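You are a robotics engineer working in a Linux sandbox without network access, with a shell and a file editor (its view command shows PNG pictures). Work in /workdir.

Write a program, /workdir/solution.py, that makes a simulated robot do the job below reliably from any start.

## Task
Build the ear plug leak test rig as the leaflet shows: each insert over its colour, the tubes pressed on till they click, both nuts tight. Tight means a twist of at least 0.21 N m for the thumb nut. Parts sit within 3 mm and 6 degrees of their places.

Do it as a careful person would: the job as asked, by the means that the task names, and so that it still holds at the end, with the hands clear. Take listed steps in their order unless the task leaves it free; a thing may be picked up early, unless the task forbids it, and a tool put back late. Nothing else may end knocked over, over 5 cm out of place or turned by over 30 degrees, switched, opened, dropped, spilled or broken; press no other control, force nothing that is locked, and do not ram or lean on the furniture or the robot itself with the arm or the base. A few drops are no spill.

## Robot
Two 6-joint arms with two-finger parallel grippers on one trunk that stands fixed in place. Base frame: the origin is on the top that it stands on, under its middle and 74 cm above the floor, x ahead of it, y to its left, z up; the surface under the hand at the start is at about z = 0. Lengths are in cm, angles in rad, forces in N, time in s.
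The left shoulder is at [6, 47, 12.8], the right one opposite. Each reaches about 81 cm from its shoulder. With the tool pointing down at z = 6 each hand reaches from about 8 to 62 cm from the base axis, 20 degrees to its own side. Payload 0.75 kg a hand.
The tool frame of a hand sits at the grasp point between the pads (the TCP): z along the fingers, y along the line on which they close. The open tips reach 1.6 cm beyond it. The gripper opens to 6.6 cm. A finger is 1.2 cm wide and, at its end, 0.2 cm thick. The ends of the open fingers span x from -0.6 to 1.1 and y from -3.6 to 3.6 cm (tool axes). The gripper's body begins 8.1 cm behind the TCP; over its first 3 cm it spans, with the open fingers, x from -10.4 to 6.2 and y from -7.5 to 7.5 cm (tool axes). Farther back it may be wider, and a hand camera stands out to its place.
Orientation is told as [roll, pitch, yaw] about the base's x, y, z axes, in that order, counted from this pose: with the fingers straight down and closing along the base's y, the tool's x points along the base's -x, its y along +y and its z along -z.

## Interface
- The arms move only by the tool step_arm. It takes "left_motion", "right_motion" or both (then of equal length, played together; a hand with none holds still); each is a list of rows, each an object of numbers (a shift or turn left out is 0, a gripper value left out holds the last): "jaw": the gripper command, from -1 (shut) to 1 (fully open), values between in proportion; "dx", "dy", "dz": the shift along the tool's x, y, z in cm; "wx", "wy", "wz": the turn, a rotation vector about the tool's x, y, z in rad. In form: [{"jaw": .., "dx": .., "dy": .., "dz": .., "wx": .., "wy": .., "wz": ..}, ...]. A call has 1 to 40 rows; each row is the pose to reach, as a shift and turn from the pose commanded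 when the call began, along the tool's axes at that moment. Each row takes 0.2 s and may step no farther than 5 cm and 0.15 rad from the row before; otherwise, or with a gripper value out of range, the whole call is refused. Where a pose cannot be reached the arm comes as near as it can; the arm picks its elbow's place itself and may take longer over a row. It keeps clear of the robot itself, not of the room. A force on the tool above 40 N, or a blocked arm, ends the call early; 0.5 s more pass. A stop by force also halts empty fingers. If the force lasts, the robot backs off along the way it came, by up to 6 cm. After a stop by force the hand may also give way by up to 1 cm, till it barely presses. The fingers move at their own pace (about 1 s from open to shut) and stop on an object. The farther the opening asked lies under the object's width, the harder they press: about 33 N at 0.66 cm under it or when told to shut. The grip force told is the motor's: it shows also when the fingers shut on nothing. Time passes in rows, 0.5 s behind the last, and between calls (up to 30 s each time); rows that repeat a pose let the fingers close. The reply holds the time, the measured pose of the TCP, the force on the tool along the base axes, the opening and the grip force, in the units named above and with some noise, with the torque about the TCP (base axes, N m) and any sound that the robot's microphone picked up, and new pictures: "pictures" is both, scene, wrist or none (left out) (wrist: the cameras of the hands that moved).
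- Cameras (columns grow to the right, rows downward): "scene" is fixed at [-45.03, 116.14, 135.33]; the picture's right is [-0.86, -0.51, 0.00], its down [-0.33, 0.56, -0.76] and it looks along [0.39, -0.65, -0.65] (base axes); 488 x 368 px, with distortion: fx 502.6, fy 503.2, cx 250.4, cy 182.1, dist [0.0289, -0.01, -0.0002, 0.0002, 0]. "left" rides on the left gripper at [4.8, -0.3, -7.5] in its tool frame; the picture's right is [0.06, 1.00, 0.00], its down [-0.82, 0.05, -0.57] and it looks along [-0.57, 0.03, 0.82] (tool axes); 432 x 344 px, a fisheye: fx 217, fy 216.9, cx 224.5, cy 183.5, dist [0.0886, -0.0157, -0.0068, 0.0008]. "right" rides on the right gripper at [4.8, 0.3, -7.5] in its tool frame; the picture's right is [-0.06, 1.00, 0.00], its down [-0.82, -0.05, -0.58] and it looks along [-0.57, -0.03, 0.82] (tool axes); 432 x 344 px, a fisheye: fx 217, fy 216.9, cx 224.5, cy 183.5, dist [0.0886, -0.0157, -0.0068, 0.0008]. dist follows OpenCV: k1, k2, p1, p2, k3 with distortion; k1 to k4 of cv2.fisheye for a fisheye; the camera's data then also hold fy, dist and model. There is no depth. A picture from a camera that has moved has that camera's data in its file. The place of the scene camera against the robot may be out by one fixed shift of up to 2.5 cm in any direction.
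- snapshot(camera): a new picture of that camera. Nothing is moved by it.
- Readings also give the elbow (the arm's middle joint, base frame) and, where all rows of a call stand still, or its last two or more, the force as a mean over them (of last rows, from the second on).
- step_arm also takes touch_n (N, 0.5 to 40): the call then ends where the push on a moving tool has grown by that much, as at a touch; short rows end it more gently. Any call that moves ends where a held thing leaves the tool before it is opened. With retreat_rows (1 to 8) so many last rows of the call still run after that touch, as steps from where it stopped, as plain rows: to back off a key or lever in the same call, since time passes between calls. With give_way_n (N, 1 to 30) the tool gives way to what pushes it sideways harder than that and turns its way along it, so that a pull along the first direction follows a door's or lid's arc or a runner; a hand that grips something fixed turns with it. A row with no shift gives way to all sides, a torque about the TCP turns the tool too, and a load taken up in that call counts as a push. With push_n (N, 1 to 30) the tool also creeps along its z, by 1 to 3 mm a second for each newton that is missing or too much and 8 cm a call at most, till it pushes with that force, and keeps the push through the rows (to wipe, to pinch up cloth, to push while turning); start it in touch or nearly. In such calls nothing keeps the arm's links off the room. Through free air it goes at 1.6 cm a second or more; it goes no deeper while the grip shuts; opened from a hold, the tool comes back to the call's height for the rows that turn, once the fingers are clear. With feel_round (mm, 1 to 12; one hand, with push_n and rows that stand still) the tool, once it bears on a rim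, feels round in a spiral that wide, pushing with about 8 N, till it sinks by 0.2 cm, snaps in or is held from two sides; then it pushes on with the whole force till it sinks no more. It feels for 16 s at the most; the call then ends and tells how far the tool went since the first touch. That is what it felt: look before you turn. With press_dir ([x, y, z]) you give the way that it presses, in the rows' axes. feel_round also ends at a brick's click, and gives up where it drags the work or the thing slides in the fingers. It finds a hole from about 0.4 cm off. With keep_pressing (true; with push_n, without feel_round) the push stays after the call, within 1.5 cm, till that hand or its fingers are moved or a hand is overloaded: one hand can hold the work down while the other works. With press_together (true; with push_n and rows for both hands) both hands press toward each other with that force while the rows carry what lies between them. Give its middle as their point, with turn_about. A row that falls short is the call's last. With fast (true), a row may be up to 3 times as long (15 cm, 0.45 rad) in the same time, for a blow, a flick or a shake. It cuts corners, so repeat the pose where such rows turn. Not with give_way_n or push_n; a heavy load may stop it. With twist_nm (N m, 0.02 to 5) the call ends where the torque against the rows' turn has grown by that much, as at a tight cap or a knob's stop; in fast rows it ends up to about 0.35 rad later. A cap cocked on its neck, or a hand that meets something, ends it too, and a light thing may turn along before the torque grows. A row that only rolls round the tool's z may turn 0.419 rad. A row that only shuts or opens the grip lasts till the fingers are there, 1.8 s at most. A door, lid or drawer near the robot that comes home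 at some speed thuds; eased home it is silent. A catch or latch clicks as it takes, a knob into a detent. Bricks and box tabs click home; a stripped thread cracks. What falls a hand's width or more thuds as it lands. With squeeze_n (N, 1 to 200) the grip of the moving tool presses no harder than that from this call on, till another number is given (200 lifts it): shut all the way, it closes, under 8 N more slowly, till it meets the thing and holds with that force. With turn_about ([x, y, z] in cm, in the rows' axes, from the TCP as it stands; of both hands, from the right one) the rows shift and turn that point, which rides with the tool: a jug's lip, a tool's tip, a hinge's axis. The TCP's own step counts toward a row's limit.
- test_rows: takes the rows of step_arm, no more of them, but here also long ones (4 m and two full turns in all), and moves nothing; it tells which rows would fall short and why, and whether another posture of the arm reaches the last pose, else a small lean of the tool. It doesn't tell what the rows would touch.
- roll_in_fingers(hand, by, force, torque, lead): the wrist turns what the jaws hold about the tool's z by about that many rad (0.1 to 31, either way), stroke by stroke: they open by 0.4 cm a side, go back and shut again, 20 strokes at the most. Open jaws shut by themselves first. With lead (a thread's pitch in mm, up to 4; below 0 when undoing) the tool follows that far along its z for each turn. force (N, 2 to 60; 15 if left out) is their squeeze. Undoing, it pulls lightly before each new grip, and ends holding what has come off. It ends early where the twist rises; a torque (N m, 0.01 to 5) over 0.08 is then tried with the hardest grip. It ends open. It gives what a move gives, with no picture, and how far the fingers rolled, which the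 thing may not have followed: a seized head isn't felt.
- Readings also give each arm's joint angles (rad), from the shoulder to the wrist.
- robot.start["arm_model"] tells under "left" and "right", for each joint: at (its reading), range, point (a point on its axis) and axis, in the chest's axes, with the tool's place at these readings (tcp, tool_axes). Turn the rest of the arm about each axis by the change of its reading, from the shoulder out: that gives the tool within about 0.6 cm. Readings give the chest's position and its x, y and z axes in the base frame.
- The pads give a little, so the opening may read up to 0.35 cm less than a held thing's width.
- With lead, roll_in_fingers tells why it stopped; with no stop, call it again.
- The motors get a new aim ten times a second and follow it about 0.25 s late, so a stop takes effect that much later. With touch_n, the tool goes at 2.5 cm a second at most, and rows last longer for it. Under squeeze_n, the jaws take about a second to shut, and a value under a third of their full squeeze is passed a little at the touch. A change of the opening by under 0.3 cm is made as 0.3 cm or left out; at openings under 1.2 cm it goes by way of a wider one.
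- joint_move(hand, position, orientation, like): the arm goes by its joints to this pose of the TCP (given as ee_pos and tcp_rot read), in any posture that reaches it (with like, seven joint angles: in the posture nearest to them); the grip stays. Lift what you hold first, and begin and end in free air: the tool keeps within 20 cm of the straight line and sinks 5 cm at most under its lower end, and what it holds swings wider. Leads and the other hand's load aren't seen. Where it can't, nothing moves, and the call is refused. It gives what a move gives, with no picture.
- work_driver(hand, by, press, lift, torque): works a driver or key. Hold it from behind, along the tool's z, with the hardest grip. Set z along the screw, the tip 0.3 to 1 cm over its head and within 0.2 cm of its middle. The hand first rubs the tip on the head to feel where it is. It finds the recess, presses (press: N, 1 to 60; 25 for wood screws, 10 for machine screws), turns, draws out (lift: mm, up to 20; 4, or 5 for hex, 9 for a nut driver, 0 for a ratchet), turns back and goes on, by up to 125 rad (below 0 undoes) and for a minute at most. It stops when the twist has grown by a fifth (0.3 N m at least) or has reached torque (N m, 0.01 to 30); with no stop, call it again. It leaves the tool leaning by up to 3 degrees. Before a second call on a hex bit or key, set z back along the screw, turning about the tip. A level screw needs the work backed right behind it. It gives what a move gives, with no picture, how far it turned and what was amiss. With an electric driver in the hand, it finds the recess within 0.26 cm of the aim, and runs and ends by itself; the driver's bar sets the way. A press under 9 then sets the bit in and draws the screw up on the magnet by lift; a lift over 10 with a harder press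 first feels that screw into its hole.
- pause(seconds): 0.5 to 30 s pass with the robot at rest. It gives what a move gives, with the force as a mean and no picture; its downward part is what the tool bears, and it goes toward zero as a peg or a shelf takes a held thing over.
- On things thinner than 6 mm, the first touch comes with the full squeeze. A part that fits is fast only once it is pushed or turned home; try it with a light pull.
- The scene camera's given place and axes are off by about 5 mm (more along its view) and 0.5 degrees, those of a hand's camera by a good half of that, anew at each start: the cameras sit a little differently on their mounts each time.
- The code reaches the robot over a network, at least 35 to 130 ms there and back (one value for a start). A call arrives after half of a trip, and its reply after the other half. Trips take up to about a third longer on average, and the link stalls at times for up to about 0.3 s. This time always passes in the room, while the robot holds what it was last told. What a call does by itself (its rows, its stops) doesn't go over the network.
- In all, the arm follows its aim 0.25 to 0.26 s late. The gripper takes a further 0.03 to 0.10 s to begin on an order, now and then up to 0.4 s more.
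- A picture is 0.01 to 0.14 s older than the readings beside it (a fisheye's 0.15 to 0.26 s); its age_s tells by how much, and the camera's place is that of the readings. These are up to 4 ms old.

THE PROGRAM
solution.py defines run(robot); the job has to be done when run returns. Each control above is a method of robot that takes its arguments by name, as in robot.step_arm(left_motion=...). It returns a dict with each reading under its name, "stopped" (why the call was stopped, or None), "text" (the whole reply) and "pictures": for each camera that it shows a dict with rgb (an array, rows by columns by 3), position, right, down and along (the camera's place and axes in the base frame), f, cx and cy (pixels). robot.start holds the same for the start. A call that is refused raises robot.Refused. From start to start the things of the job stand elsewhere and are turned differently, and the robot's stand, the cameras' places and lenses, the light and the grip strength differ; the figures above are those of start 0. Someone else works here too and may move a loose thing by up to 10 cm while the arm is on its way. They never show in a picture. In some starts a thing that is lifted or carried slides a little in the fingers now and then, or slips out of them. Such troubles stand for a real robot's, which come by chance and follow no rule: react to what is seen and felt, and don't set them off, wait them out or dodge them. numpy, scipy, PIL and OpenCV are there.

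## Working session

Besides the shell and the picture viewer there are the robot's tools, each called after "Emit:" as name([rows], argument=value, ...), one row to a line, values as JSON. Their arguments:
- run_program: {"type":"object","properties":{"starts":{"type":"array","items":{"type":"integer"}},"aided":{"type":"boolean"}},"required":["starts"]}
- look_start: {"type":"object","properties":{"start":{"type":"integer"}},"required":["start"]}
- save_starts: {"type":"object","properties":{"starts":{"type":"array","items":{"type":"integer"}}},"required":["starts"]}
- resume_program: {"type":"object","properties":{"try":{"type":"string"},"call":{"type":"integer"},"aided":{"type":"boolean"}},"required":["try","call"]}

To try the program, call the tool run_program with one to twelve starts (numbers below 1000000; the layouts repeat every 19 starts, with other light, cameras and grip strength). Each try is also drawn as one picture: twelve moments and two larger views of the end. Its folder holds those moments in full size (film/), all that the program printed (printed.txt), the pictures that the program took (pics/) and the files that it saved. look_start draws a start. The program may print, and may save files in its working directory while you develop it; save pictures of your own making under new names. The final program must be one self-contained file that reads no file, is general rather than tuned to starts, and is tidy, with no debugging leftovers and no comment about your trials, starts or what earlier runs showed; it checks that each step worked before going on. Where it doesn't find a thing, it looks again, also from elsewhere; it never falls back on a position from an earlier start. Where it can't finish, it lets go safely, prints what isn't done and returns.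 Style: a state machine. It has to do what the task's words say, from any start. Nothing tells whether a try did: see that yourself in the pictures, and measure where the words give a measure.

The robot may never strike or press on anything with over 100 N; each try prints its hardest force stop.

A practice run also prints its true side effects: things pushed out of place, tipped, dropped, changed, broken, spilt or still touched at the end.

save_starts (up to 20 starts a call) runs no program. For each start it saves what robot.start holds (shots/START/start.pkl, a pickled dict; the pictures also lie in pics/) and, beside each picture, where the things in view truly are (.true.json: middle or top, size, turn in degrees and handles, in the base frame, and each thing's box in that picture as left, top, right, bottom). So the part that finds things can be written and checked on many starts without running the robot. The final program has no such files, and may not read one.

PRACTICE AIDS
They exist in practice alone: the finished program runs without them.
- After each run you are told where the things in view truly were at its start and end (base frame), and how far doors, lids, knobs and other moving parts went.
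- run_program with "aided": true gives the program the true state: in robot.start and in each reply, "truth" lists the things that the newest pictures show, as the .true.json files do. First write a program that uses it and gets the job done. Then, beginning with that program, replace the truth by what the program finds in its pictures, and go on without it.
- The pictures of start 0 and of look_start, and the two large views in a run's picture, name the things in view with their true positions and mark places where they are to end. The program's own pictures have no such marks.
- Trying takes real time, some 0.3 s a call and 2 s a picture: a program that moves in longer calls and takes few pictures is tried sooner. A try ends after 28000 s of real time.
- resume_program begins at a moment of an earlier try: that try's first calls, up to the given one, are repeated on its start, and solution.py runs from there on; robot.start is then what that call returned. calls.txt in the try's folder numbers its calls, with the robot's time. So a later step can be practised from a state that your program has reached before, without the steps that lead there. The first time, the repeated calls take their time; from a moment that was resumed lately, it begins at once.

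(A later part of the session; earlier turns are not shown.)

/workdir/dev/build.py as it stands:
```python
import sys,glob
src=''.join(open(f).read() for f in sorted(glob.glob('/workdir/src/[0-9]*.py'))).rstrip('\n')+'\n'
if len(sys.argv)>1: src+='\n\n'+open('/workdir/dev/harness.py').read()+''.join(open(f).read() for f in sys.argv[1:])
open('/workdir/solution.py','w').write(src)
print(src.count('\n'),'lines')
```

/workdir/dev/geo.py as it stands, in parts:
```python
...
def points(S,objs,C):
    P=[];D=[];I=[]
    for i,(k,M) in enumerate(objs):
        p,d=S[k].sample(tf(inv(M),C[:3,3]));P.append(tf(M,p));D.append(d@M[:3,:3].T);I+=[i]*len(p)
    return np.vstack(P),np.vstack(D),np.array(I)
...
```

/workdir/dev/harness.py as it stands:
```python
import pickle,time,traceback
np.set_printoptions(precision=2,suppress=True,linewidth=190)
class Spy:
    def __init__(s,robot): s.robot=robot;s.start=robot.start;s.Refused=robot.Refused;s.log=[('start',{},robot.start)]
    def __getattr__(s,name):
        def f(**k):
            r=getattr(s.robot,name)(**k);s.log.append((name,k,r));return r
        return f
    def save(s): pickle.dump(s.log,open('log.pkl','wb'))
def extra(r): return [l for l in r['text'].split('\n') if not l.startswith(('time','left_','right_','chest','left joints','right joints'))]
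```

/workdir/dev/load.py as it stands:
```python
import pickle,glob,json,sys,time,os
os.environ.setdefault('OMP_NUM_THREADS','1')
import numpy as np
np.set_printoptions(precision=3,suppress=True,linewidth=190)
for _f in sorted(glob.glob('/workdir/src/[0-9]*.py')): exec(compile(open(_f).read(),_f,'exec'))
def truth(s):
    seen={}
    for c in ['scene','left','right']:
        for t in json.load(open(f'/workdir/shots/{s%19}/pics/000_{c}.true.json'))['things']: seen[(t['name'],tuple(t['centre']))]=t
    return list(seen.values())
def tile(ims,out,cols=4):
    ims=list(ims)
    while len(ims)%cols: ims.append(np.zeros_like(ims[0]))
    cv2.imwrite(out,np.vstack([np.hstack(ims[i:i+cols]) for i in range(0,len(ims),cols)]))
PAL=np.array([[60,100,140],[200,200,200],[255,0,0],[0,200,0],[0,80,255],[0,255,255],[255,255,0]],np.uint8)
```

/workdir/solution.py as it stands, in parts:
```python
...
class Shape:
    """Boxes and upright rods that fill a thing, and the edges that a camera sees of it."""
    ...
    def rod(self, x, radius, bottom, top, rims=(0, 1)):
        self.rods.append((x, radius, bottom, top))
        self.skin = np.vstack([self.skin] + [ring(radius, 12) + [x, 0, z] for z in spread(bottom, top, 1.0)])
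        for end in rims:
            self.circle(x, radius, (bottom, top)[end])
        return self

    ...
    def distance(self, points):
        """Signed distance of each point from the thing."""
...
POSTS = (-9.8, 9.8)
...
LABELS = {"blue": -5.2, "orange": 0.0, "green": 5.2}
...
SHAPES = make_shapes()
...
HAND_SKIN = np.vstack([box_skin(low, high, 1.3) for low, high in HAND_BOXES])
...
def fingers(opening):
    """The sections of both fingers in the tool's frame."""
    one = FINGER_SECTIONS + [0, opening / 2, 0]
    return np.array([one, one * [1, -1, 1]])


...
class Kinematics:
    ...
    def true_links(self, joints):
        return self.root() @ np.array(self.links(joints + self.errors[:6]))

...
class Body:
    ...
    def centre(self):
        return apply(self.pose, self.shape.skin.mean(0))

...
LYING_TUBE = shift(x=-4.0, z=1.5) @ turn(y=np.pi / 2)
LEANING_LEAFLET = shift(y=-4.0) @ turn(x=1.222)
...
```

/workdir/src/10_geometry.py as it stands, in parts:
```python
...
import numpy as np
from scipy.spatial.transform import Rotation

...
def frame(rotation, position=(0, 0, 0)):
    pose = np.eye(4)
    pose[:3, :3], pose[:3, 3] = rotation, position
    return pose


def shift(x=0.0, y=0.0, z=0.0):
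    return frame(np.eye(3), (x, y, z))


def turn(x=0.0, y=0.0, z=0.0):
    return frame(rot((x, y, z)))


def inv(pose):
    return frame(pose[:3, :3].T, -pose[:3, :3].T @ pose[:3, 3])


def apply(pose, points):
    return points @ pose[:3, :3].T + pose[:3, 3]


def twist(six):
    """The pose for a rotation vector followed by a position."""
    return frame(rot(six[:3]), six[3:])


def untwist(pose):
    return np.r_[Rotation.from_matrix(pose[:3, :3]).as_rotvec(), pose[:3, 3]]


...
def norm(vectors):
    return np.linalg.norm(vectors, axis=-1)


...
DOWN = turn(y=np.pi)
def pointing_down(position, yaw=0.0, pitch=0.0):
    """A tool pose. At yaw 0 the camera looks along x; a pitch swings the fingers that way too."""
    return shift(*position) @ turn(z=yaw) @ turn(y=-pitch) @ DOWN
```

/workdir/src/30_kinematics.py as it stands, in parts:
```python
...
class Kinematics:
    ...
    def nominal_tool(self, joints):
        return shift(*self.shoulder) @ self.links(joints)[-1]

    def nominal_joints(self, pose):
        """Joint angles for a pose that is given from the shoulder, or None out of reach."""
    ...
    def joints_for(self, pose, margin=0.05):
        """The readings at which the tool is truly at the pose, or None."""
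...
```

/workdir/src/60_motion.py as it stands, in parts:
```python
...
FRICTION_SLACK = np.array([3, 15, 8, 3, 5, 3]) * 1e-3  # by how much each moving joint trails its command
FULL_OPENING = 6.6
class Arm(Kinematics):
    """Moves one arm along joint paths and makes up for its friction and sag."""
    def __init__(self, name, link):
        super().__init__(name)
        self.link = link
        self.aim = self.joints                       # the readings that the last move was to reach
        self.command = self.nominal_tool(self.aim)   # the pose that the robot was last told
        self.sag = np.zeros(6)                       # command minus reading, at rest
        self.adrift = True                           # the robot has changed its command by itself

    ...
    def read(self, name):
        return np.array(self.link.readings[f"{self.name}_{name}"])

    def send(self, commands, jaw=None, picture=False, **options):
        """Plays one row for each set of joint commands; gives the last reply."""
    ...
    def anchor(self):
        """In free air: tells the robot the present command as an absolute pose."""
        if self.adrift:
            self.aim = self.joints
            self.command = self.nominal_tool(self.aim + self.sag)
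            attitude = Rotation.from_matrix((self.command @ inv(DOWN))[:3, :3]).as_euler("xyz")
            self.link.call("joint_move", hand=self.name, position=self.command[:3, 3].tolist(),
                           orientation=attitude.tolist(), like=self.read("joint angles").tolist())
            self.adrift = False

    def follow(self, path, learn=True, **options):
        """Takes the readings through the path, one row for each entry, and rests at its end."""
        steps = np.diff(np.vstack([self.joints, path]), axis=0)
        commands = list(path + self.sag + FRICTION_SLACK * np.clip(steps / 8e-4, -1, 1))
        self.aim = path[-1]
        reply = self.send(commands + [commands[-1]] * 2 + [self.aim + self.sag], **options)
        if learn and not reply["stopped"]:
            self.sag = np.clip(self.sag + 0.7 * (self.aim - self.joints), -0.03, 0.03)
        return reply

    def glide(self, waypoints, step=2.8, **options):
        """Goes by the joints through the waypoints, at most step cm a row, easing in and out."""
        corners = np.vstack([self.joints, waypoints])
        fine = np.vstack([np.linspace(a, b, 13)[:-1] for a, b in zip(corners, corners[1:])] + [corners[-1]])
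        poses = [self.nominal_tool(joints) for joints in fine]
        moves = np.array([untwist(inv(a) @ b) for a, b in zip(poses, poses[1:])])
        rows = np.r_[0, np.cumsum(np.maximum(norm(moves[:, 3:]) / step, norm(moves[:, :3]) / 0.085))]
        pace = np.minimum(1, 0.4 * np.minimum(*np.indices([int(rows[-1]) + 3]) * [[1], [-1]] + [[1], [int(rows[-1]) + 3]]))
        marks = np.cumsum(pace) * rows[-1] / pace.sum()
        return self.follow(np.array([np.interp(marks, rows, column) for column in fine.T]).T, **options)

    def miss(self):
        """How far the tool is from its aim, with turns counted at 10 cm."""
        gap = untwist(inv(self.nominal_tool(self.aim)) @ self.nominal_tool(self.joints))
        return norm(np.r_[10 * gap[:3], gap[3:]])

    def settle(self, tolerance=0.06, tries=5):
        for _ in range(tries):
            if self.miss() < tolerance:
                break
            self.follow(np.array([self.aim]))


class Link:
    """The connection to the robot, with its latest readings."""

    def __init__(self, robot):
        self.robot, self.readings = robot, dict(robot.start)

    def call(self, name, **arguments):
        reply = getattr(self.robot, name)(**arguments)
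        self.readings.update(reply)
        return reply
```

```bash
cd /workdir; cat > dev/e2.py <<'E'
def run(robot):
    spy=Spy(robot);link=Link(spy);a=Arm('right',link);out=[]
    def cam(r):
        p=r['pictures']['right'];return frame(Rotation.from_matrix(np.array([p[k] for k in("right","down","along")]).T).as_matrix(),p['position'])
    X=inv(a.nominal_tool(a.joints))@cam(robot.start)
    def rec(tag):
        M=cam(robot.snapshot(camera='right'))@inv(X);out.append((tag,M,a.nominal_joints(shift(*-a.shoulder)@M),link.readings['time']))
    def rows(ds,**k): link.call('step_arm',right_motion=[dict(dx=d[0],dy=d[1],dz=d[2]) for d in ds],**k)
    a.anchor();P=pointing_down((30,-22,24),0.6);a.glide([a.joints_for(P)])
    D=np.array([2.,1.,-2.5])
    for tag,prof,k in(('one',[1],{}),('hold4',[1]*5,{}),('slow',list(np.arange(1,11)/10),{}),('slowhold',list(np.arange(1,11)/10)+[1]*4,{}),('touch',list(np.arange(1,11)/10),dict(touch_n=38))):
        for i in range(7):
            rows([D*f for f in prof],**k);rec(tag+'B');rows([-D*f for f in prof],**k);rec(tag+'A')
    for i in range(7):
        for tag,Q in(('jmB',P@shift(*D)),('jmA',P)):
            link.call('joint_move',hand='right',position=Q[:3,3].tolist(),orientation=Rotation.from_matrix((Q@inv(DOWN))[:3,:3]).as_euler('xyz').tolist());rec(tag)
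    rows([D]*3)
    for i in range(20): rows([D*0.015]);rec('creep')
    pickle.dump(out,open('out.pkl','wb'))
    for tag in dict.fromkeys(o[0] for o in out):
        Q=np.array([o[2] for o in out if o[0]==tag])[1:];Pp=np.array([o[1][:3,3] for o in out if o[0]==tag])[1:]
        if tag=='creep': print(np.diff(Q,axis=0)*1000)
        else: print(tag,'mm',Pp.std(0)*10,'mrad',Q.std(0)*1000,'mean',(Q.mean(0)-a.joints_for(P@shift(*D*(tag[-1]=='B'))))*1000)
E
python dev/build.py dev/e2.py
```

```text
864 lines
```

Emit:
run_program(starts=[19])

```text
start 19: the program ran to its end; ended at 197 s after 211 calls; force stops 0; side effects: none; picture: runs/009_start19/film.png
truly, at the start (base frame, cm): leak rig base middle [32.3, -1.0, 9.5], turned -80.0 degrees; drip tray middle [17.8, 3.5, 1.3], turned -78.0 degrees; deck plate middle [35.0, 16.0, 0.5], turned 0.0 degrees; canal insert middle [6.1, -7.5, 2.2], turned -169.0 degrees; canal insert middle [27.0, -17.4, 2.2], turned -14.0 degrees; canal insert middle [36.4, 26.8, 2.2], turned -58.0 degrees; clamp bar middle [41.6, -35.2, 0.6], turned 74.0 degrees; water tube middle [45.5, 7.4, 1.5], turned 37.0 degrees; water tube middle [45.1, -2.0, 1.5], turned -97.0 degrees; water tube middle [17.5, -37.2, 1.5], turned 165.0 degrees; thumb nut middle [29.2, 24.5, 0.8], turned 117.0 degrees; thumb nut middle [12.8, 17.3, 0.8], turned -146.0 degrees; teal swim shirt middle [33.3, 62.0, 3.0], its own corners (two of the hem, then the upper outer ends) [[25.6, 64.1, 0.2], [32.2, 59.1, 0.5], [32.1, 53.4, 0.1], [27.8, 70.9, 0.1]], the middle of its top edge [43.2, 59.5, 0.9], 18% lying open
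truly, at the end (base frame, cm): leak rig base middle [32.3, -1.0, 9.5], turned -80.0 degrees; drip tray middle [17.8, 3.5, 1.3], turned -78.0 degrees; deck plate middle [35.0, 16.0, 0.5], turned 0.0 degrees; canal insert middle [6.1, -7.5, 2.2], turned -169.0 degrees; canal insert middle [27.0, -17.4, 2.2], turned -14.0 degrees; canal insert middle [36.4, 26.8, 2.2], turned -58.0 degrees; clamp bar middle [41.6, -35.2, 0.6], turned 74.0 degrees; water tube middle [45.5, 7.4, 1.5], turned 37.0 degrees; water tube middle [45.1, -2.0, 1.5], turned -97.0 degrees; water tube middle [17.5, -37.2, 1.5], turned 165.0 degrees; thumb nut middle [29.2, 24.5, 0.8], turned 117.0 degrees; thumb nut middle [12.8, 17.3, 0.8], turned -146.0 degrees; teal swim shirt middle [33.3, 62.0, 3.0], its own corners (two of the hem, then the upper outer ends) [[25.6, 64.1, 0.2], [32.2, 59.1, 0.5], [32.1, 53.4, 0.1], [27.8, 70.9, 0.1]], the middle of its top edge [43.2, 59.5, 0.9], 18% lying open; leak rig leaflet middle [60.4, -4.0, 13.3], turned -90.0 degrees
oneB mm [0.89 2.   1.16] mrad [4.75 5.29 7.53 0.13 4.16 4.3 ] mean [-7.7  33.22 12.91  1.65 -0.31 -5.03]
oneA mm [0.7  1.5  1.02] mrad [2.73 4.38 7.16 0.17 3.36 2.53] mean [ 0.52  0.73 -6.3   1.66  9.7   1.92]
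hold4B mm [0.46 0.9  1.45] mrad [2.42 1.86 3.97 0.1  4.19 2.17] mean [-8.85 29.59 18.64  1.65 -3.19 -6.32]
hold4A mm [0.93 1.54 1.28] mrad [3.19 4.74 4.08 0.08 3.56 3.2 ] mean [-1.59 -2.77  4.84  1.76  3.01 -0.01]
slowB mm [0.76 0.86 0.52] mrad [2.16 2.8  3.41 0.21 1.65 1.88] mean [-5.83 32.35 14.35  1.64 -0.9  -3.51]
slowA mm [0.4  0.5  0.24] mrad [0.93 1.61 2.41 0.1  0.7  0.83] mean [ 3.38 -1.89  0.53  1.75  5.94  4.52]
slowholdB mm [0.42 0.61 0.53] mrad [1.5  1.69 3.14 0.19 1.79 1.45] mean [-4.1  31.63 13.92  1.7  -0.86 -2.08]
slowholdA mm [0.51 0.56 0.81] mrad [1.29 1.94 4.21 0.11 2.55 1.2 ] mean [ 2.18  0.5  -1.73  1.76  6.89  3.57]
touchB mm [0.35 0.6  0.33] mrad [1.43 1.79 1.87 0.15 0.96 1.35] mean [-5.7  32.86 14.62  1.6  -1.28 -3.35]
touchA mm [0.35 0.74 0.48] mrad [1.55 1.91 3.38 0.26 1.34 1.43] mean [ 2.19 -0.78 -2.78  1.75  8.01  3.62]
jmB mm [0.22 0.19 0.24] mrad [0.37 0.86 1.48 0.16 0.83 0.37] mean [-4.96 32.61 15.58  1.79 -2.34 -2.54]
jmA mm [0.27 0.25 0.16] mrad [0.97 0.42 0.81 0.09 0.58 0.8 ] mean [ 2.56 -0.15 -2.64  1.69  7.1   3.81]
[[ 1.06 -0.37 -1.04  0.01  0.68  1.13]
 [ 0.98 -0.26  0.   -0.15  0.53  0.56]
 [ 1.53 -0.6  -0.35  0.    0.77  1.47]
 [ 0.77 -0.85 -0.16 -0.25  0.34  0.71]
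 [ 0.54 -0.76 -1.37  0.38  2.66  0.72]
 [-0.1  -1.63 -0.21 -0.33  5.6  -0.25]
 [ 1.72 -0.44 -1.49  0.41  1.94  2.38]
 [ 0.45 -0.38 -1.48  0.01  0.48  0.24]
 [-0.12 -0.18 -1.37 -0.04  0.2  -0.79]
 [ 0.25 -0.59 -0.67  0.04  1.23  0.19]
 [-0.01 -0.93 -0.52 -0.35  4.13  0.38]
 [ 1.81 -0.59 -0.58  0.09 -0.22  2.43]
 [ 0.74 -2.23 -0.19  0.12  0.26  0.41]
 [ 1.52 -0.76 -0.96 -0.03  0.95  1.76]
 [ 0.11 -0.53 -0.07 -0.    2.59 -0.05]
 [ 0.53  0.51 -1.02  0.18 -0.17  0.57]
 [ 0.26 -0.47 -0.63 -0.05  0.22  0.16]
 [-0.87 -1.02 -0.36 -0.38  0.47 -1.01]]
```

```bash
cd /workdir; python - <<'E'
s=open('dev/e2.py').read()
a=s.index("    for tag,prof,k in");b=s.index("    pickle.dump")
s=s[:a]+'''    L=np.linspace
    for tag,profs in(('v1',[[.85]+list(L(.88,1,5))]),('v2',[L(.03,1,33)]),('v3',[[.85],L(.88,1,5)]),('v4',[[.85],L(.865,1,10)]),('v5',[[.85],[.97],[1]]),('v6',[[.5,.75,.87,.93,.96,.98,.99,.995,.998,1]])):
        for i in range(9):
            for sg,t in((1,'B'),(-1,'A')):
                f0=0
                for prof in profs: rows([sg*D*(f-f0) for f in prof]);f0=prof[-1]
                rec(tag+t)
'''+s[b:]
open('dev/e2.py','w').write(s)
E
python dev/build.py dev/e2.py
```

```text
863 lines
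```

Emit:
run_program(starts=[19])

```text
start 19: the program ran to its end; ended at 370 s after 290 calls; force stops 0; side effects: none; picture: runs/010_start19/film.png
truly, at the start (base frame, cm): leak rig base middle [32.3, -1.0, 9.5], turned -80.0 degrees; drip tray middle [17.8, 3.5, 1.3], turned -78.0 degrees; deck plate middle [35.0, 16.0, 0.5], turned 0.0 degrees; canal insert middle [6.1, -7.5, 2.2], turned -169.0 degrees; canal insert middle [27.0, -17.4, 2.2], turned -14.0 degrees; canal insert middle [36.4, 26.8, 2.2], turned -58.0 degrees; clamp bar middle [41.6, -35.2, 0.6], turned 74.0 degrees; water tube middle [45.5, 7.4, 1.5], turned 37.0 degrees; water tube middle [45.1, -2.0, 1.5], turned -97.0 degrees; water tube middle [17.5, -37.2, 1.5], turned 165.0 degrees; thumb nut middle [29.2, 24.5, 0.8], turned 117.0 degrees; thumb nut middle [12.8, 17.3, 0.8], turned -146.0 degrees; teal swim shirt middle [33.3, 62.0, 3.0], its own corners (two of the hem, then the upper outer ends) [[25.6, 64.1, 0.2], [32.2, 59.1, 0.5], [32.1, 53.4, 0.1], [27.8, 70.9, 0.1]], the middle of its top edge [43.2, 59.5, 0.9], 18% lying open
truly, at the end (base frame, cm): leak rig base middle [32.3, -1.0, 9.5], turned -80.0 degrees; drip tray middle [17.8, 3.5, 1.3], turned -78.0 degrees; deck plate middle [35.0, 16.0, 0.5], turned 0.0 degrees; canal insert middle [6.1, -7.5, 2.2], turned -169.0 degrees; canal insert middle [27.0, -17.4, 2.2], turned -14.0 degrees; canal insert middle [36.4, 26.8, 2.2], turned -58.0 degrees; clamp bar middle [41.6, -35.2, 0.6], turned 74.0 degrees; water tube middle [45.5, 7.4, 1.5], turned 37.0 degrees; water tube middle [45.1, -2.0, 1.5], turned -97.0 degrees; water tube middle [17.5, -37.2, 1.5], turned 165.0 degrees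; thumb nut middle [29.2, 24.5, 0.8], turned 117.0 degrees; thumb nut middle [12.8, 17.3, 0.8], turned -146.0 degrees; teal swim shirt middle [33.3, 62.0, 3.0], its own corners (two of the hem, then the upper outer ends) [[25.6, 64.1, 0.2], [32.2, 59.1, 0.5], [32.1, 53.4, 0.1], [27.8, 70.9, 0.1]], the middle of its top edge [43.2, 59.5, 0.9], 18% lying open; leak rig leaflet middle [60.4, -4.0, 13.3], turned -90.0 degrees
v1B mm [0.4  0.41 0.58] mrad [1.36 1.28 2.23 0.1  0.94 1.27] mean [-4.32 33.07 12.5   1.66 -1.18 -2.97]
v1A mm [0.4  0.36 0.58] mrad [1.08 1.2  2.2  0.19 1.35 1.05] mean [ 1.17 -0.15 -1.89  1.74  7.08  1.77]
v2B mm [0.61 0.4  0.47] mrad [1.52 1.93 1.73 0.16 1.19 1.47] mean [-3.93 32.83 13.29  1.88 -1.17 -2.69]
v2A mm [0.39 0.46 0.44] mrad [1.38 1.39 1.44 0.19 0.9  1.23] mean [ 1.7  -1.05 -0.02  1.92  6.38  2.19]
v3B mm [0.54 0.52 0.72] mrad [1.16 1.68 3.48 0.16 1.46 0.96] mean [-4.57 32.96 14.11  1.82 -2.13 -3.27]
v3A mm [0.41 0.47 0.93] mrad [1.13 1.84 4.33 0.13 2.98 1.07] mean [ 0.91 -0.69 -1.21  1.98  7.28  1.55]
v4B mm [0.61 0.47 0.54] mrad [1.97 1.24 2.1  0.15 1.78 1.65] mean [-4.82 32.51 13.41  1.86 -1.72 -3.44]
v4A mm [0.5  0.44 0.56] mrad [1.8  1.29 2.05 0.19 2.12 1.83] mean [ 1.1  -0.   -0.83  2.    7.03  1.58]
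v5B mm [0.77 0.73 0.71] mrad [1.75 2.87 3.63 0.16 1.77 1.58] mean [-3.84 33.78 13.11  1.87 -1.6  -2.6 ]
v5A mm [0.72 0.62 0.71] mrad [1.72 2.87 2.46 0.17 1.56 1.48] mean [ 3.15 -0.3   1.36  1.89  5.    3.56]
v6B mm [0.45 0.37 0.58] mrad [1.26 1.46 2.13 0.15 1.01 1.08] mean [-4.32 32.72 12.46  1.86 -1.45 -3.07]
v6A mm [0.46 0.41 0.46] mrad [0.98 1.11 2.19 0.18 0.64 0.87] mean [0.95 1.45 0.18 1.98 5.53 1.51]
```

```bash
cd /workdir
python - <<'E'
p='src/60_motion.py';s=open(p).read()
a=s.index('    def follow(');b=s.index('class Link')
s=s[:a]+'''    def follow(self, path, learn=True, **options):
        """Takes the readings through the path, one row for each entry."""
        start = self.joints
        wanted = np.clip(75 * np.diff(np.vstack([start, path]), axis=0), -FRICTION_SLACK, FRICTION_SLACK)
        ramp = int(3 * abs((wanted[0] - self.lead) / FRICTION_SLACK).max())
        commands = []
        for joints, lead in zip([start] * ramp + list(path), [wanted[0]] * ramp + list(wanted)):
            self.lead = self.lead + np.clip(lead - self.lead, -FRICTION_SLACK / 3, FRICTION_SLACK / 3)
            commands.append(joints + self.sag + self.lead)
        self.aim = path[-1]
        reply = self.send(commands + commands[-1:] * ("pictures" in options or options.get("picture", False)), **options)
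        if learn and not self.adrift:
            self.sag = np.clip(self.sag + 0.6 * (self.aim - self.joints), -0.035, 0.035)
        return reply

    def pace(self, fine, step, **options):
        """Follows a finely given joint path at step cm a row, easing in and out."""
        poses = [self.nominal_tool(joints) for joints in fine]
        moves = np.array([untwist(inv(a) @ b) for a, b in zip(poses, poses[1:])])
        way = np.r_[0, np.cumsum(np.maximum(norm(moves[:, 3:]), 32 * norm(moves[:, :3])))]
        for count in itertools.count(1):
            rows = np.arange(count)
            steps = np.minimum(step, np.minimum(0.3 * 2.0 ** rows, 0.12 * 2.0 ** rows[::-1]))
            if steps.sum() >= way[-1]:
                break
        marks = np.cumsum(steps) * way[-1] / steps.sum()
        return self.follow(np.array([np.interp(marks, way, column) for column in fine.T]).T, **options)

    def glide(self, waypoints, step=3.0, **options):
        """Goes by the joints through the waypoints, in free air."""
        self.anchor()
        corners = np.vstack([self.joints, waypoints])
        legs = [np.linspace(a, b, 13)[:-1] for a, b in zip(corners, corners[1:])]
        return self.pace(np.vstack(legs + [corners[-1]]), step, **options)

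    def straight(self, pose, step, **options):
        """Takes the tool along a straight line to the pose."""
        start = self.tool(self.joints)
        gap = untwist(inv(start) @ pose)
        fine = [self.joints_for(start @ twist(share * gap), margin=-0.02) for share in np.linspace(0, 1, 21)]
        if any(joints is None for joints in fine):
            raise Setback("a straight move is out of reach")
        return self.pace(np.array(fine), step, **options)

    def rest(self, rows=4, **options):
        """Stands still, with the command in the middle of the friction's range."""
        leads = np.linspace(self.lead, 0, 5)[np.minimum(np.arange(1, rows + 1), 4)]
        self.lead = leads[-1]
        return self.send(list(self.aim + self.sag + leads), **options)

    def set_opening(self, opening, rows=6, **options):
        return self.rest(rows, jaw=np.clip(2 * opening / FULL_OPENING - 1, -1, 1), **options)


class Setback(Exception):
    """A step did not work; the state machine decides how to go on."""


'''+s[b:]
s=s.replace('''commands + commands[-1:] * ("pictures" in options or options.get("picture", False)), **options)''','''commands + commands[-1:] * options.get("picture", False), **options)''')
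s=s.replace("        self.adrift = True                           #","        self.lead = np.zeros(6)                      # the friction's share of the present command\n        self.adrift = True                           #")
s=s.replace("self.command = self.nominal_tool(self.aim + self.sag)\n","self.lead = np.zeros(6)\n            self.command = self.nominal_tool(self.aim + self.sag)\n")
open(p,'w').write(s)
p='src/10_geometry.py';s=open(p).read()
s=s.replace("from scipy.spatial.transform import Rotation","from scipy.ndimage import map_coordinates\nfrom scipy.sparse.csgraph import dijkstra\nfrom scipy.spatial.transform import Rotation")
open(p,'w').write(s)
E
cat > src/70_planning.py <<'E'
# ---------------------------------------------------------------------------------- planning

FINGERTIP = np.array([0.15, 0.0, 1.7])  # the middle of the fingers' ends, in the tool's frame
WIDTH = {"tray": 4.4, "deck": 5.0, "bar": 4.0, "insert": 3.8, "tube": 3.0, "nut": 2.9}
FREE_AIR = 1.5  # the clearance that fast moves keep


def grip_at(x, z, tilt, back=0.0):
    """The tool in a part's frame, closing along its y, with a point back from the fingertips at (x, z)."""
    return shift(x=x, z=z) @ turn(y=tilt) @ DOWN @ shift(*(0, 0, back) - FINGERTIP)


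def make_grips():
    """The ways to hold each part, with a cost for each."""
    grips = {}
    for kind, tips in (("tray", 1.0), ("deck", 0.15), ("bar", 0.15)):
        grips[kind] = [(abs(tilt) + 0.25 * abs(x), grip_at(x, tips + 0.55 * abs(np.sin(tilt)), tilt))
                       for tilt in np.radians([-40, -30, -20, -14, -7, 0, 10, 20, 30]) for x in (-1.5, -0.75, 0, 0.75, 1.5)]
    grips["insert"] = [(1.5 * abs(tilt), grip_at(0, 1.9 + 0.3 * abs(tilt), tilt, 0.55))
                       for tilt in np.radians([-40, -25, -12, 0, 12, 25, 40])]
    grips["tube"] = [(0.5 * abs(tilt), grip_at(0, height, tilt, 1.15 if abs(tilt) > 1.2 else 1.25))
                     for tilt, height in zip(np.radians([-90, -58, -45, -33, 33, 45, 58, 90]), [4, 5, 5.5, 6, 6, 5.5, 5, 4])]
    grips["nut"] = [(0.0, shift(z=0.2 + FINGERTIP[2]) @ DOWN)]
    grips["nut"] += [(1 + abs(tilt), grip_at(0, 0.75 + 0.4 * abs(tilt), tilt, 0.55)) for tilt in (-0.6, -0.3, 0.3, 0.6)]
    return grips


GRIPS = make_grips()
ROUND = [turn(z=angle) for angle in np.arange(24) * np.pi / 12]
SYMMETRIES = {"tray": ROUND[::12], "deck": ROUND[::12], "bar": ROUND[::12], "insert": ROUND, "nut": ROUND,
              "tube": ROUND + [shift(z=8.0) @ turn(y=np.pi) @ spin for spin in ROUND]}
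# What belongs to the robot and stands on the table: the trunk and the feet of the arms.
FIXTURES = [(Shape().rod(0, 4.9, 0, 8.0).rod(-1.5, 4.5, 8.0, 60.0), np.eye(4))]
FIXTURES += [(Shape().rod(0, 10.5, 0, 2.0).rod(0, 7.0, 2.0, 17.0), shift(6.0, y)) for y in (-47.0, 47.0)]


@dataclass
class Station:
    """A place where the tool takes or leaves a part, and the upright way to it from free air."""
    arm: Arm
    grip: np.ndarray      # the tool in the part's frame
    symmetry: np.ndarray  # the turn of the part's frame that the grip is counted in
    height: float
    top: np.ndarray       # the joints at the top of the way
    cost: float

    def tool(self, pose):
        return pose @ self.symmetry @ self.grip


class Space:
    """The distance to the nearest obstacle on a grid, and ways for the arms through it."""

    LOW, HIGH, STEP, CAP = np.array([-24.0, -62.0, -1.0]), np.array([68.0, 62.0, 62.0]), 0.5, 5.0

    def __init__(self, bodies):
        self.field = np.full(np.rint((self.HIGH - self.LOW) / self.STEP).astype(int), self.CAP, np.float32)
        for shape, pose in FIXTURES + [(body.shape, body.pose) for body in bodies]:
            extent = apply(pose, shape.skin)
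            first = np.maximum((extent.min(0) - self.CAP - 2 - self.LOW) / self.STEP, 0).astype(int)
            last = np.minimum((extent.max(0) + self.CAP + 2 - self.LOW) / self.STEP, self.field.shape).astype(int)
            window = tuple(slice(a, max(a, b)) for a, b in zip(first, last))
            cells = np.moveaxis(np.mgrid[window], 0, -1)
            gaps = shape.distance(apply(inv(pose), self.LOW + self.STEP * cells.reshape(-1, 3)))
            self.field[window] = np.minimum(self.field[window], gaps.reshape(cells.shape[:3]))

    def gap(self, points):
        index = np.moveaxis((points - self.LOW) / self.STEP, -1, 0)
        return np.minimum(map_coordinates(self.field, index, order=1, mode="nearest"),
                          np.minimum(self.HIGH[0] - points[..., 0], self.HIGH[1] - abs(points[..., 1])))

    def clearance(self, arm, joints, opening, load=None, over_table=True):
        """The least gap round the hand, the forearm and a load (points in the tool's frame)."""
        links = arm.true_links(joints)
        hand, tips = apply(links[-1], HAND_SKIN), apply(links[-1], fingers(opening).reshape(-1, 3))
        forearm = np.linspace(links[2, :3, 3], links[3, :3, 3], 8)
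        low = np.vstack([hand, tips] + ([] if load is None else [apply(links[-1], load)]))
        table = (low if over_table else hand)[:, 2].min()
        return min(self.gap(low).min(), np.minimum(self.gap(forearm), forearm[:, 2]).min() - 3.2, table)

    def station(self, arm, kind, pose, grip, symmetry, rise, least=0.3):
        """The station for this grip on a part at the pose, or None. The part has to rise by rise at least."""
        tool = pose @ symmetry @ grip
        opening = min(WIDTH[kind] + 1.6, FULL_OPENING)
        if tool[2, 2] > -0.45 or abs(tool[2, 1]) > 0.1 or apply(tool, fingers(opening))[..., 2].min() < 0.1:
            return None
        load, tightest, strain = apply(inv(symmetry @ grip), SHAPES[kind].skin), self.CAP, 0
        for height in np.r_[0, np.arange(1.0, rise, 1.5), np.arange(rise, 24, 1.5)]:
            joints = arm.joints_for(shift(z=height) @ tool)
            if joints is None:
                return None
            tightest = min(tightest, self.clearance(arm, joints, opening, over_table=False))
            if tightest < least:
                return None
            strain = max(strain, 0.75 - joints[2], 0.5 - joints[4], (abs(joints[[3, 5]]) - (1.3, 2.5)).max())
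            if height >= rise and self.clearance(arm, joints, opening, load) >= FREE_AIR:
                cost = 1.0 / min(tightest, 2.5) + 2 * strain + 0.02 * height + 0.1 * abs(joints[5]) + 0.1 * abs(joints[3])
                return Station(arm, grip, symmetry, height, joints, cost)
        return None

    def best_station(self, arm, kind, pose, grip, rise):
        stations = (self.station(arm, kind, pose, grip, symmetry, rise) for symmetry in SYMMETRIES[kind])
        return min(filter(None, stations), key=lambda station: station.cost, default=None)

    def passable(self, arm, start, goal, opening, load, margin):
        reach = abs(goal - start) @ (60, 60, 50, 25, 27, 13) + 1e-6
        share = 0.0
        while share < 1:
            spare = self.clearance(arm, start + share * (goal - start), opening, load) - margin
            if spare < 0:
                return False
            share += (1.5 * spare + 1.0) / reach
        return True

    def route(self, arm, start, goal, opening, load=None):
        """Joint waypoints from start to goal, by a road map whose legs are checked as they are needed."""
        ends = [min(FREE_AIR - 0.2, 0.8 * self.clearance(arm, joints, opening, load) - 0.1) for joints in (start, goal)]
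        nodes, rng, checked = [start, goal], np.random.default_rng(0), {}
        for size in (2, 30, 90):
            for _ in range(40 * size):
                if len(nodes) >= size:
                    break
                share = rng.choice([0, 1, rng.random()])
                near = arm.tool(start + share * (goal - start) + rng.normal(size=6) * 0.004 * size * rng.random())
                offset = rng.normal(size=3) * (0.2 * size * rng.random(), 0.2 * size * rng.random(), 0)
                joints = arm.joints_for(shift(*offset + (0, 0, rng.uniform(0, max(28 - near[2, 3], 3)))) @ near)
                if joints is not None and self.clearance(arm, joints, opening, load) > FREE_AIR + 0.5:
                    nodes.append(joints)
            scaled = np.array(nodes) * (45, 45, 35, 15, 15, 6)
            lengths = norm(scaled[:, None] - scaled) + 3.0
            while True:
                for leg, free in checked.items():
                    lengths[leg] = lengths[leg[::-1]] = lengths[leg] if free else np.inf
                before = dijkstra(lengths, indices=1, return_predecessors=True)[1]
                if before[0] < 0:
                    break
                way = [0]
                while way[-1] != 1:
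                    way.append(before[way[-1]])
                for a, b in zip(way, way[1:]):
                    if (a, b) not in checked:
                        margin = min([FREE_AIR] + [ends[k] for k in (a, b) if k < 2])
                        checked[a, b] = self.passable(arm, nodes[a], nodes[b], opening, load, margin)
                    if not checked[a, b]:
                        break
                else:
                    return [nodes[k] for k in way[1:]]
        raise Setback("there is no free way for the arm")


E
cat > dev/t5.py <<'E'
exec(open('/workdir/dev/load.py').read())
class L: readings=pickle.load(open('/workdir/shots/0/start.pkl','rb'))
arms=[Arm(h,L) for h in('left','right')]
def world(s):
    B=[]
    for t in truth(s):
        k={'plate':'deck'}.get(t['name'].split()[-1],t['name'].split()[-1]);P=shift(*t['centre'][:2])
        if k in('base','deck','bar','tray','insert','nut'): B.append(Body(k,'grey',P@turn(z=np.radians(t['yaw']))))
        if k=='tube': B.append(Body(k,'grey',P@turn(z=np.radians(t['yaw']+TY))@LYING_TUBE))
        if k=='leaflet': B.append(Body(k,'grey',P@turn(z=np.radians(t['yaw']))@shift(y=-5.65)@LEANING_LEAFLET))
    if not any(b.kind=='leaflet' for b in B):
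        x=max(b.centre[0] for b in B if b.kind in('base','tube','nut','insert') and abs(b.centre[1])<20)
        B.append(Body('leaflet','grey',shift(max(53.1,min(60.4,x+15)),-4)@turn(z=-np.pi/2)@shift(y=-5.65)@LEANING_LEAFLET))
    return B
TY=0
SEATS=[('tray',shift(z=1.6),2.0),('deck',shift(z=5.6),14.6)]+[('insert',shift(x=x,z=5.6),2.5) for x in LABELS.values()]+[('tube',shift(x=x,z=7.8),3.5) for x in LABELS.values()]+[('bar',shift(z=15.8),4.4)]+[('nut',shift(x=x,z=18.8),1.2) for x in POSTS]
if __name__=='__main__':
  for s in map(int,sys.argv[1:]):
    B=world(s);base=[b for b in B if b.kind=='base'][0];out=[];t0=time.time()
    for kind,seat,rise in SEATS:
        c=[b for b in B if b.kind==kind and b.seat is None]
        if not c: out.append(kind+'?');continue
        b=c[0];sp=Space([x for x in B if x is not b]);res=[]
        for a in arms:
            best=None;pk=pl=False
            for cost,g in (GRIPS[kind][:1] if kind=='nut' else GRIPS[kind]):
                p=sp.best_station(a,kind,b.pose,g,5.5);q=sp.best_station(a,kind,base.pose@seat,g,rise);pk|=bool(p);pl|=bool(q)
                if p and q and(best is None or cost+p.cost+q.cost<best[0]): best=(cost+p.cost+q.cost,p,q)
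            res.append((best,pk,pl))
        ok=[r[0] for r in res if r[0]]
        if ok:
            c,p,q=min(ok,key=lambda r:r[0]);ld=apply(inv(p.grip),b.shape.skin)
            try: n=len(sp.route(p.arm,p.top,q.top,WIDTH[kind],ld))
            except Setback: n='X'
            out.append('%s:%s%.1f/%d/%s'%(kind[:3],p.arm.name[0],c,np.degrees(np.arctan2(-p.grip[0,2],-p.grip[2,2])),n))
        else: out.append('%s:[%s]'%(kind[:3].upper(),' '.join(h+'p'*r[1]+'s'*r[2] for h,r in zip('lr',res))))
        b.pose=base.pose@seat;b.seat=seat
    print(s,'%.0fs'%(time.time()-t0),' '.join(out),flush=True)
E
python - <<'E'
exec(open('/workdir/dev/load.py').read())
w,V=None,None
import subprocess
E
python dev/t3.py runs/007_start19 >/dev/null; python - <<'E'
exec(open('/workdir/dev/load.py').read())
w,V=pickle.load(open('/workdir/runs/007_start19/world.pkl','rb'))
for b in w.bodies:
    if b.kind=='tube': print(b.centre,np.degrees(np.arctan2(b.pose[1,2],b.pose[0,2])))
print([(t['centre'],t['yaw']) for t in truth(0) if 'tube' in t['name']])
E
```

```text
[45.563  7.449  1.5  ] -52.3058825452749
[45.3   -1.832  1.5  ] 173.23395231937124
[ 17.898 -37.338   1.5  ] -104.1192131099356
[([45.5, 7.4, 1.5], 37.0), ([45.1, -2.0, 1.5], -97.0), ([17.5, -37.2, 1.5], 165.0)]
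```

```bash
cd /workdir; sed -i 's/^TY=0/TY=90/' dev/t5.py; (timeout 550 python dev/t5.py 0 1 2 3 4 5 6 7 8 9 > /tmp/a.txt 2>&1 & timeout 550 python dev/t5.py 10 11 12 13 14 15 16 17 18 > /tmp/b.txt 2>&1; wait); cat /tmp/a.txt /tmp/b.txt
```

```text
0 37s tra:l2.3/-14/X dec:l3.6/-14/X ins:l4.4/11/X ins:r3.6/0/X ins:l3.7/-12/X tub:l2.6/57/X TUB:[ls rs] tub:r2.5/-58/X bar:r2.0/-14/X nut:l1.3/0/X NUT:[lp rs]
1 37s tra:r2.4/-14/1 DEC:[lp rs] ins:r3.6/-12/X ins:r3.4/0/X ins:r4.3/-25/X tub:r2.2/-58/X tub:r3.1/57/X tub:r2.5/-58/X bar:r2.0/-7/X NUT:[l r] NUT:[lp rs]
2 36s tra:r2.4/-14/X dec:l2.6/-20/X ins:r3.0/0/1 ins:r3.4/-12/X ins:l3.6/-12/X tub:r2.1/-58/X TUB:[ls rps] tub:r7.2/57/X bar:r1.7/0/X nut:l1.4/0/X NUT:[lp rs]
3 28s tra:l2.4/-14/X dec:l3.2/-20/X ins:r3.2/0/1 ins:r3.4/0/1 ins:r3.5/0/1 tub:r2.2/-58/X TUB:[lps rps] tub:r5.1/57/X bar:r1.7/0/X nut:l1.3/0/X NUT:[lp rs]
4 33s tra:l2.4/-14/1 dec:l2.5/-14/X ins:r3.2/0/X ins:r3.4/-12/X ins:l3.6/-12/X tub:r2.2/44/X tub:r5.0/57/X tub:r2.6/44/X bar:r1.7/0/X nut:l1.3/0/1 NUT:[lp rs]
5 35s tra:l2.7/-14/1 dec:l2.6/-14/X ins:r3.6/0/X ins:r3.4/0/X ins:l3.7/0/X tub:r2.2/44/X TUB:[ls rs] TUB:[ls rps] bar:r1.9/-7/X NUT:[l rs] nut:l1.3/0/X
6 28s tra:r2.4/-14/X DEC:[lp rs] ins:r4.1/-25/X ins:r3.5/-12/1 ins:r4.7/-40/X tub:r2.6/57/X TUB:[ls rps] tub:l2.5/44/X bar:r1.8/0/X NUT:[lp rs] NUT:[lp rs]
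7 33s tra:l2.4/-14/X dec:l2.7/-14/1 ins:r3.0/0/X ins:r3.4/-12/1 ins:l3.6/-12/X tub:r2.2/-58/X tub:r2.8/-58/X TUB:[lps rs] bar:r1.7/0/X NUT:[ls r] NUT:[lp rs]
8 33s tra:r2.8/-14/1 DEC:[lp rps] ins:r3.3/0/1 ins:r3.5/0/X ins:l4.6/-25/X TUB:[ls rps] tub:r6.4/57/X tub:r2.6/44/X bar:r1.7/0/X NUT:[ls rp] nut:r1.5/0/X
9 44s tra:r2.3/-14/X dec:l2.6/-20/X ins:r3.0/0/X ins:r3.5/0/X ins:l3.9/-12/X tub:r3.7/57/X tub:r2.9/-58/X tub:r3.1/-58/X bar:r1.7/0/X NUT:[ls r] NUT:[lp rs]
10 42s tra:r2.3/-14/X dec:l2.5/-14/X ins:r3.4/-12/X ins:r3.4/0/X ins:r4.4/11/X TUB:[lps rps] tub:r2.8/-58/X tub:r3.6/-58/X bar:r1.9/-7/X nut:l1.3/0/X NUT:[lp rs]
11 39s tra:r2.3/-14/1 dec:l2.5/-14/X ins:r3.5/0/X ins:r3.4/0/X ins:l3.6/-12/1 tub:r2.4/-58/X tub:r2.8/44/X tub:l5.1/57/X bar:r1.8/-7/X nut:l1.3/0/1 nut:r1.9/0/X
12 42s tra:r2.3/-14/X DEC:[ls rs] ins:r3.4/-12/X ins:r3.5/0/X ins:l3.1/0/X tub:r2.1/-58/X tub:r2.9/44/X tub:r4.6/44/X bar:r2.1/-20/X nut:l1.3/0/X nut:r1.7/0/X
13 47s tra:r2.3/-14/X dec:l3.1/-20/X ins:r3.5/-12/X ins:r3.7/-12/1 ins:r3.5/0/X tub:r2.1/-58/X tub:r2.9/44/X tub:r2.8/44/X bar:r1.7/-7/X nut:l1.4/0/X nut:r1.3/0/X
14 39s tra:l2.3/-14/X dec:l2.5/-14/X ins:r3.3/0/X ins:r3.5/-12/X ins:l3.8/0/1 tub:r2.3/57/X tub:r2.8/-58/X tub:r5.2/57/X bar:r2.4/-30/X NUT:[lp rs] nut:l1.4/0/X
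15 29s tra:r3.2/-14/1 dec:l3.5/-20/X ins:r3.1/0/X ins:r3.4/-12/1 ins:l3.8/-25/X tub:r2.1/-58/X tub:r3.2/57/X TUB:[ls rs] bar:r1.8/-7/X nut:l1.4/0/X nut:r1.3/0/X
16 44s tra:l2.4/-14/X dec:l3.0/-14/X ins:r3.5/-12/1 ins:r3.4/-12/X ins:l3.5/-12/X tub:r2.2/-58/X tub:r2.9/-58/X tub:r3.3/-58/X bar:r1.9/-14/X nut:l1.3/0/X NUT:[lp rs]
17 32s tra:l2.3/-14/1 DEC:[lps rs] ins:r3.2/0/1 ins:r3.4/0/X ins:r3.7/0/X tub:r2.4/57/X tub:r2.8/-58/X TUB:[ls rps] bar:r1.8/-7/X nut:l1.3/0/X NUT:[lp rs]
18 27s tra:r2.5/-14/1 DEC:[lp rps] ins:r3.0/0/1 ins:r3.4/-12/1 ins:r3.7/-12/X tub:r2.2/-58/X tub:r3.3/-58/X TUB:[ls rps] bar:r1.7/0/X NUT:[lp r] nut:r1.3/0/X
```

```bash
cd /workdir; cat > dev/t6.py <<'E'
import sys
src=open('/workdir/dev/t5.py').read().split("if __name__")[0];exec(src)
B=world(0);base=B[0];b=B[1];sp=Space([x for x in B if x is not b]);a=arms[0];g=GRIPS['tray'][17][1]
p=sp.best_station(a,'tray',b.pose,g,5.5);q=sp.best_station(a,'tray',base.pose@shift(z=1.6),g,2);ld=apply(inv(g),b.shape.skin)
print(p.height,q.height,p.top,q.top)
old=sp.passable
def f(*k):
    r=old(*k);print(r,k[1],k[2],k[-1]);return r
sp.passable=f
sp.route(a,p.top,q.top,4.4,ld)
E
python dev/t6.py 2>&1 | head -20
```

```text
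5.5 11.0 [ 1.299  0.238  1.775  0.02   0.884 -0.073] [ 1.037  0.515  1.096  0.088  1.303 -0.373]
False [ 1.299  0.238  1.775  0.02   0.884 -0.073] [ 1.037  0.515  1.096  0.088  1.303 -0.373] 1.2274508476257324
Traceback (most recent call last):
  File "/workdir/dev/t6.py", line 10, in <module>
    sp.route(a,p.top,q.top,4.4,ld)
    ~~~~~~~~^^^^^^^^^^^^^^^^^^^^^^
  File "/workdir/src/70_planning.py", line 148, in route
    raise Setback("there is no free way for the arm")
Setback: there is no free way for the arm
```

```bash
cd /workdir; cat >> dev/t6.py <<'E'
E
sed -i 's/^sp.route(a,p.top,q.top,4.4,ld)/oc=sp.clearance\ndef g2(*k,**kk):\n    r=oc(*k,**kk);print("c",r,a.tool(k[1])[:3,3]);return r\nsp.clearance=g2\nsp.route(a,p.top,q.top,4.4,ld)/' dev/t6.py; python dev/t6.py 2>&1 | head -24
```

```text
5.5 11.0 [ 1.299  0.238  1.775  0.02   0.884 -0.073] [ 1.037  0.515  1.096  0.088  1.303 -0.373]
c 1.7999999999999998 [17.745  3.76   8.319]
c 1.6593135595321655 [32.254 -0.738 15.419]
c 1.7999999999999998 [17.745  3.76   8.319]
c 1.7999999999999998 [18.049  3.554  8.482]
c 1.7999999999999998 [18.355  3.352  8.646]
c 1.7999999999999998 [18.663  3.155  8.809]
c 1.7999999999999998 [18.972  2.963  8.973]
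c 1.7999999999999998 [19.283  2.775  9.136]
c 1.7999999999999998 [19.595  2.592  9.3  ]
c 1.7999999999999998 [19.909  2.414  9.463]
c 1.7999999999999998 [20.225  2.241  9.626]
c 1.7999999999999998 [20.541  2.072  9.789]
c 1.7999999999999998 [20.859  1.908  9.952]
c 1.7999999999999998 [21.178  1.749 10.115]
c 1.7999999999999998 [21.499  1.594 10.278]
c 1.7999999999999998 [21.82   1.445 10.441]
c 1.7999999999999998 [22.143  1.3   10.603]
c 1.7999999999999998 [22.466  1.16  10.765]
c 1.6648846864700317 [22.79   1.025 10.927]
c 1.5808972120285034 [23.08   0.909 11.071]
c 1.5896663665771484 [23.348  0.805 11.204]
c 1.6217035055160522 [23.62   0.703 11.338]
c 1.7244641780853271 [23.9    0.602 11.476]
```

```bash
cd /workdir; sed -i 's/0.5, 5.0$/0.5, 7.0/' src/70_planning.py; for d in runs/007_start* runs/006_start1; do echo $d; done | xargs -P2 -n1 python dev/t3.py > /dev/null; cat > dev/t7.py <<'E'
src=open('/workdir/dev/t5.py').read().split("if __name__")[0];exec(src)
out={}
for d in glob.glob('runs/00[67]_start*'):
    w,V=pickle.load(open(d+'/world.pkl','rb'));s=int(d.split('start')[1])%19
    tb=[t for t in truth(s) if 'base' in t['name']][0];fix=shift(*tb['centre'][:2])@turn(z=np.radians(tb['yaw']))@inv(w.base.pose)
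    out[s]=fix@[b for b in w.bodies if b.kind=='leaflet'][0].pose;os.remove(d+'/world.pkl')
pickle.dump(out,open('dev/leaflets.pkl','wb'))
for s in range(19):
    base=world(s)[0];P=apply(base.pose,np.array([[x,0,0] for x in POSTS]))
    print(s,out[s][:2,3] if s in out else '',base.pose[:2,3],[[round(float(norm((p-a.shoulder)[:2])),1) for a in arms] for p in P],'nuts',[(t['centre'][:2],[round(float(norm((t['centre']-a.shoulder)[:2]))) for a in arms]) for t in truth(s) if 'nut' in t['name']])
E
python dev/t7.py
```

```text
0 [51.102 -4.109] [32.3 -1. ] [[45.6, 60.8], [64.1, 45.9]] nuts [([29.2, 24.5], [32, 75]), ([12.8, 17.3], [30, 65])]
1 [51.155 -9.02 ] [36.8 -4.9] [[52.2, 60.4], [69.0, 44.6]] nuts [([45.9, -8.2], [68, 56]), ([18.8, 19.7], [30, 68])]
2 [43.707 -3.046] [28. -4.] [[46.7, 57.2], [64.7, 39.8]] nuts [([2.5, 13.9], [33, 61]), ([37.5, 10.0], [49, 65])]
3  [26.7 -7. ] [[48.5, 53.6], [67.3, 37.1]] nuts [([29.1, 20.8], [35, 72]), ([13.1, 26.5], [22, 74])]
4  [28.  -2.6] [[45.3, 58.4], [63.5, 41.2]] nuts [([14.3, 30.6], [18, 78]), ([10.1, 13.7], [34, 61])]
5 [45.896 -8.276] [27.7 -1.4] [[62.1, 41.8], [44.4, 59.6]] nuts [([7.8, -6.0], [53, 41]), ([22.9, 18.0], [34, 67])]
6 [51.04  -9.099] [ 33.4 -13.7] [[74.8, 45.8], [58.9, 42.6]] nuts [([42.2, 16.7], [47, 73]), ([21.9, 13.9], [37, 63])]
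7  [28. -4.] [[46.7, 57.2], [64.7, 39.8]] nuts [([9.0, 0.5], [47, 48]), ([31.7, 22.4], [36, 74])]
8 [48.633 -3.861] [31.9 -7.9] [[51.8, 55.2], [69.8, 39.3]] nuts [([13.4, -14.4], [62, 33]), ([9.6, 6.2], [41, 53])]
9 [44.42   0.587] [27.1 -4.5] [[46.7, 56.3], [64.9, 39.0]] nuts [([-1.7, 7.8], [40, 55]), ([12.5, 12.6], [35, 60])]
10  [28.8  0. ] [[43.8, 61.3], [61.1, 43.5]] nuts [([16.2, 9.2], [39, 57]), ([33.8, 30.0], [33, 82])]
11  [27.5 -0.9] [[43.4, 59.6], [61.8, 42.6]] nuts [([19.2, 33.7], [19, 82]), ([10.2, -2.8], [50, 44])]
12 [46.012 -3.992] [28.4  3.1] [[40.4, 63.6], [58.5, 46.6]] nuts [([20.9, 30.9], [22, 79]), ([8.3, 6.9], [40, 54])]
13  [32.3 -2.6] [[47.8, 60.3], [64.9, 43.4]] nuts [([44.1, 9.4], [54, 68]), ([12.4, 9.0], [39, 56])]
14 [51.136 -9.148] [34.   2.4] [[61.9, 49.7], [43.7, 64.5]] nuts [([28.3, 30.8], [28, 81]), ([22.5, 6.7], [44, 56])]
15  [33. -4.] [[49.3, 59.3], [66.5, 42.8]] nuts [([27.1, 14.5], [39, 65]), ([15.7, 0.5], [48, 48])]
16 [44.062  2.062] [31.3 -0.8] [[47.5, 62.3], [61.5, 43.2]] nuts [([35.1, 27.5], [35, 80]), ([11.8, 22.4], [25, 70])]
17  [27.7 -1.9] [[45.3, 59.4], [62.2, 41.0]] nuts [([22.2, 24.8], [27, 74]), ([6.9, 22.2], [25, 69])]
18 [51.095 -9.028] [33. -9.] [[53.5, 54.9], [71.1, 39.0]] nuts [([24.4, 27.7], [27, 77]), ([12.4, 3.6], [44, 51])]
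```

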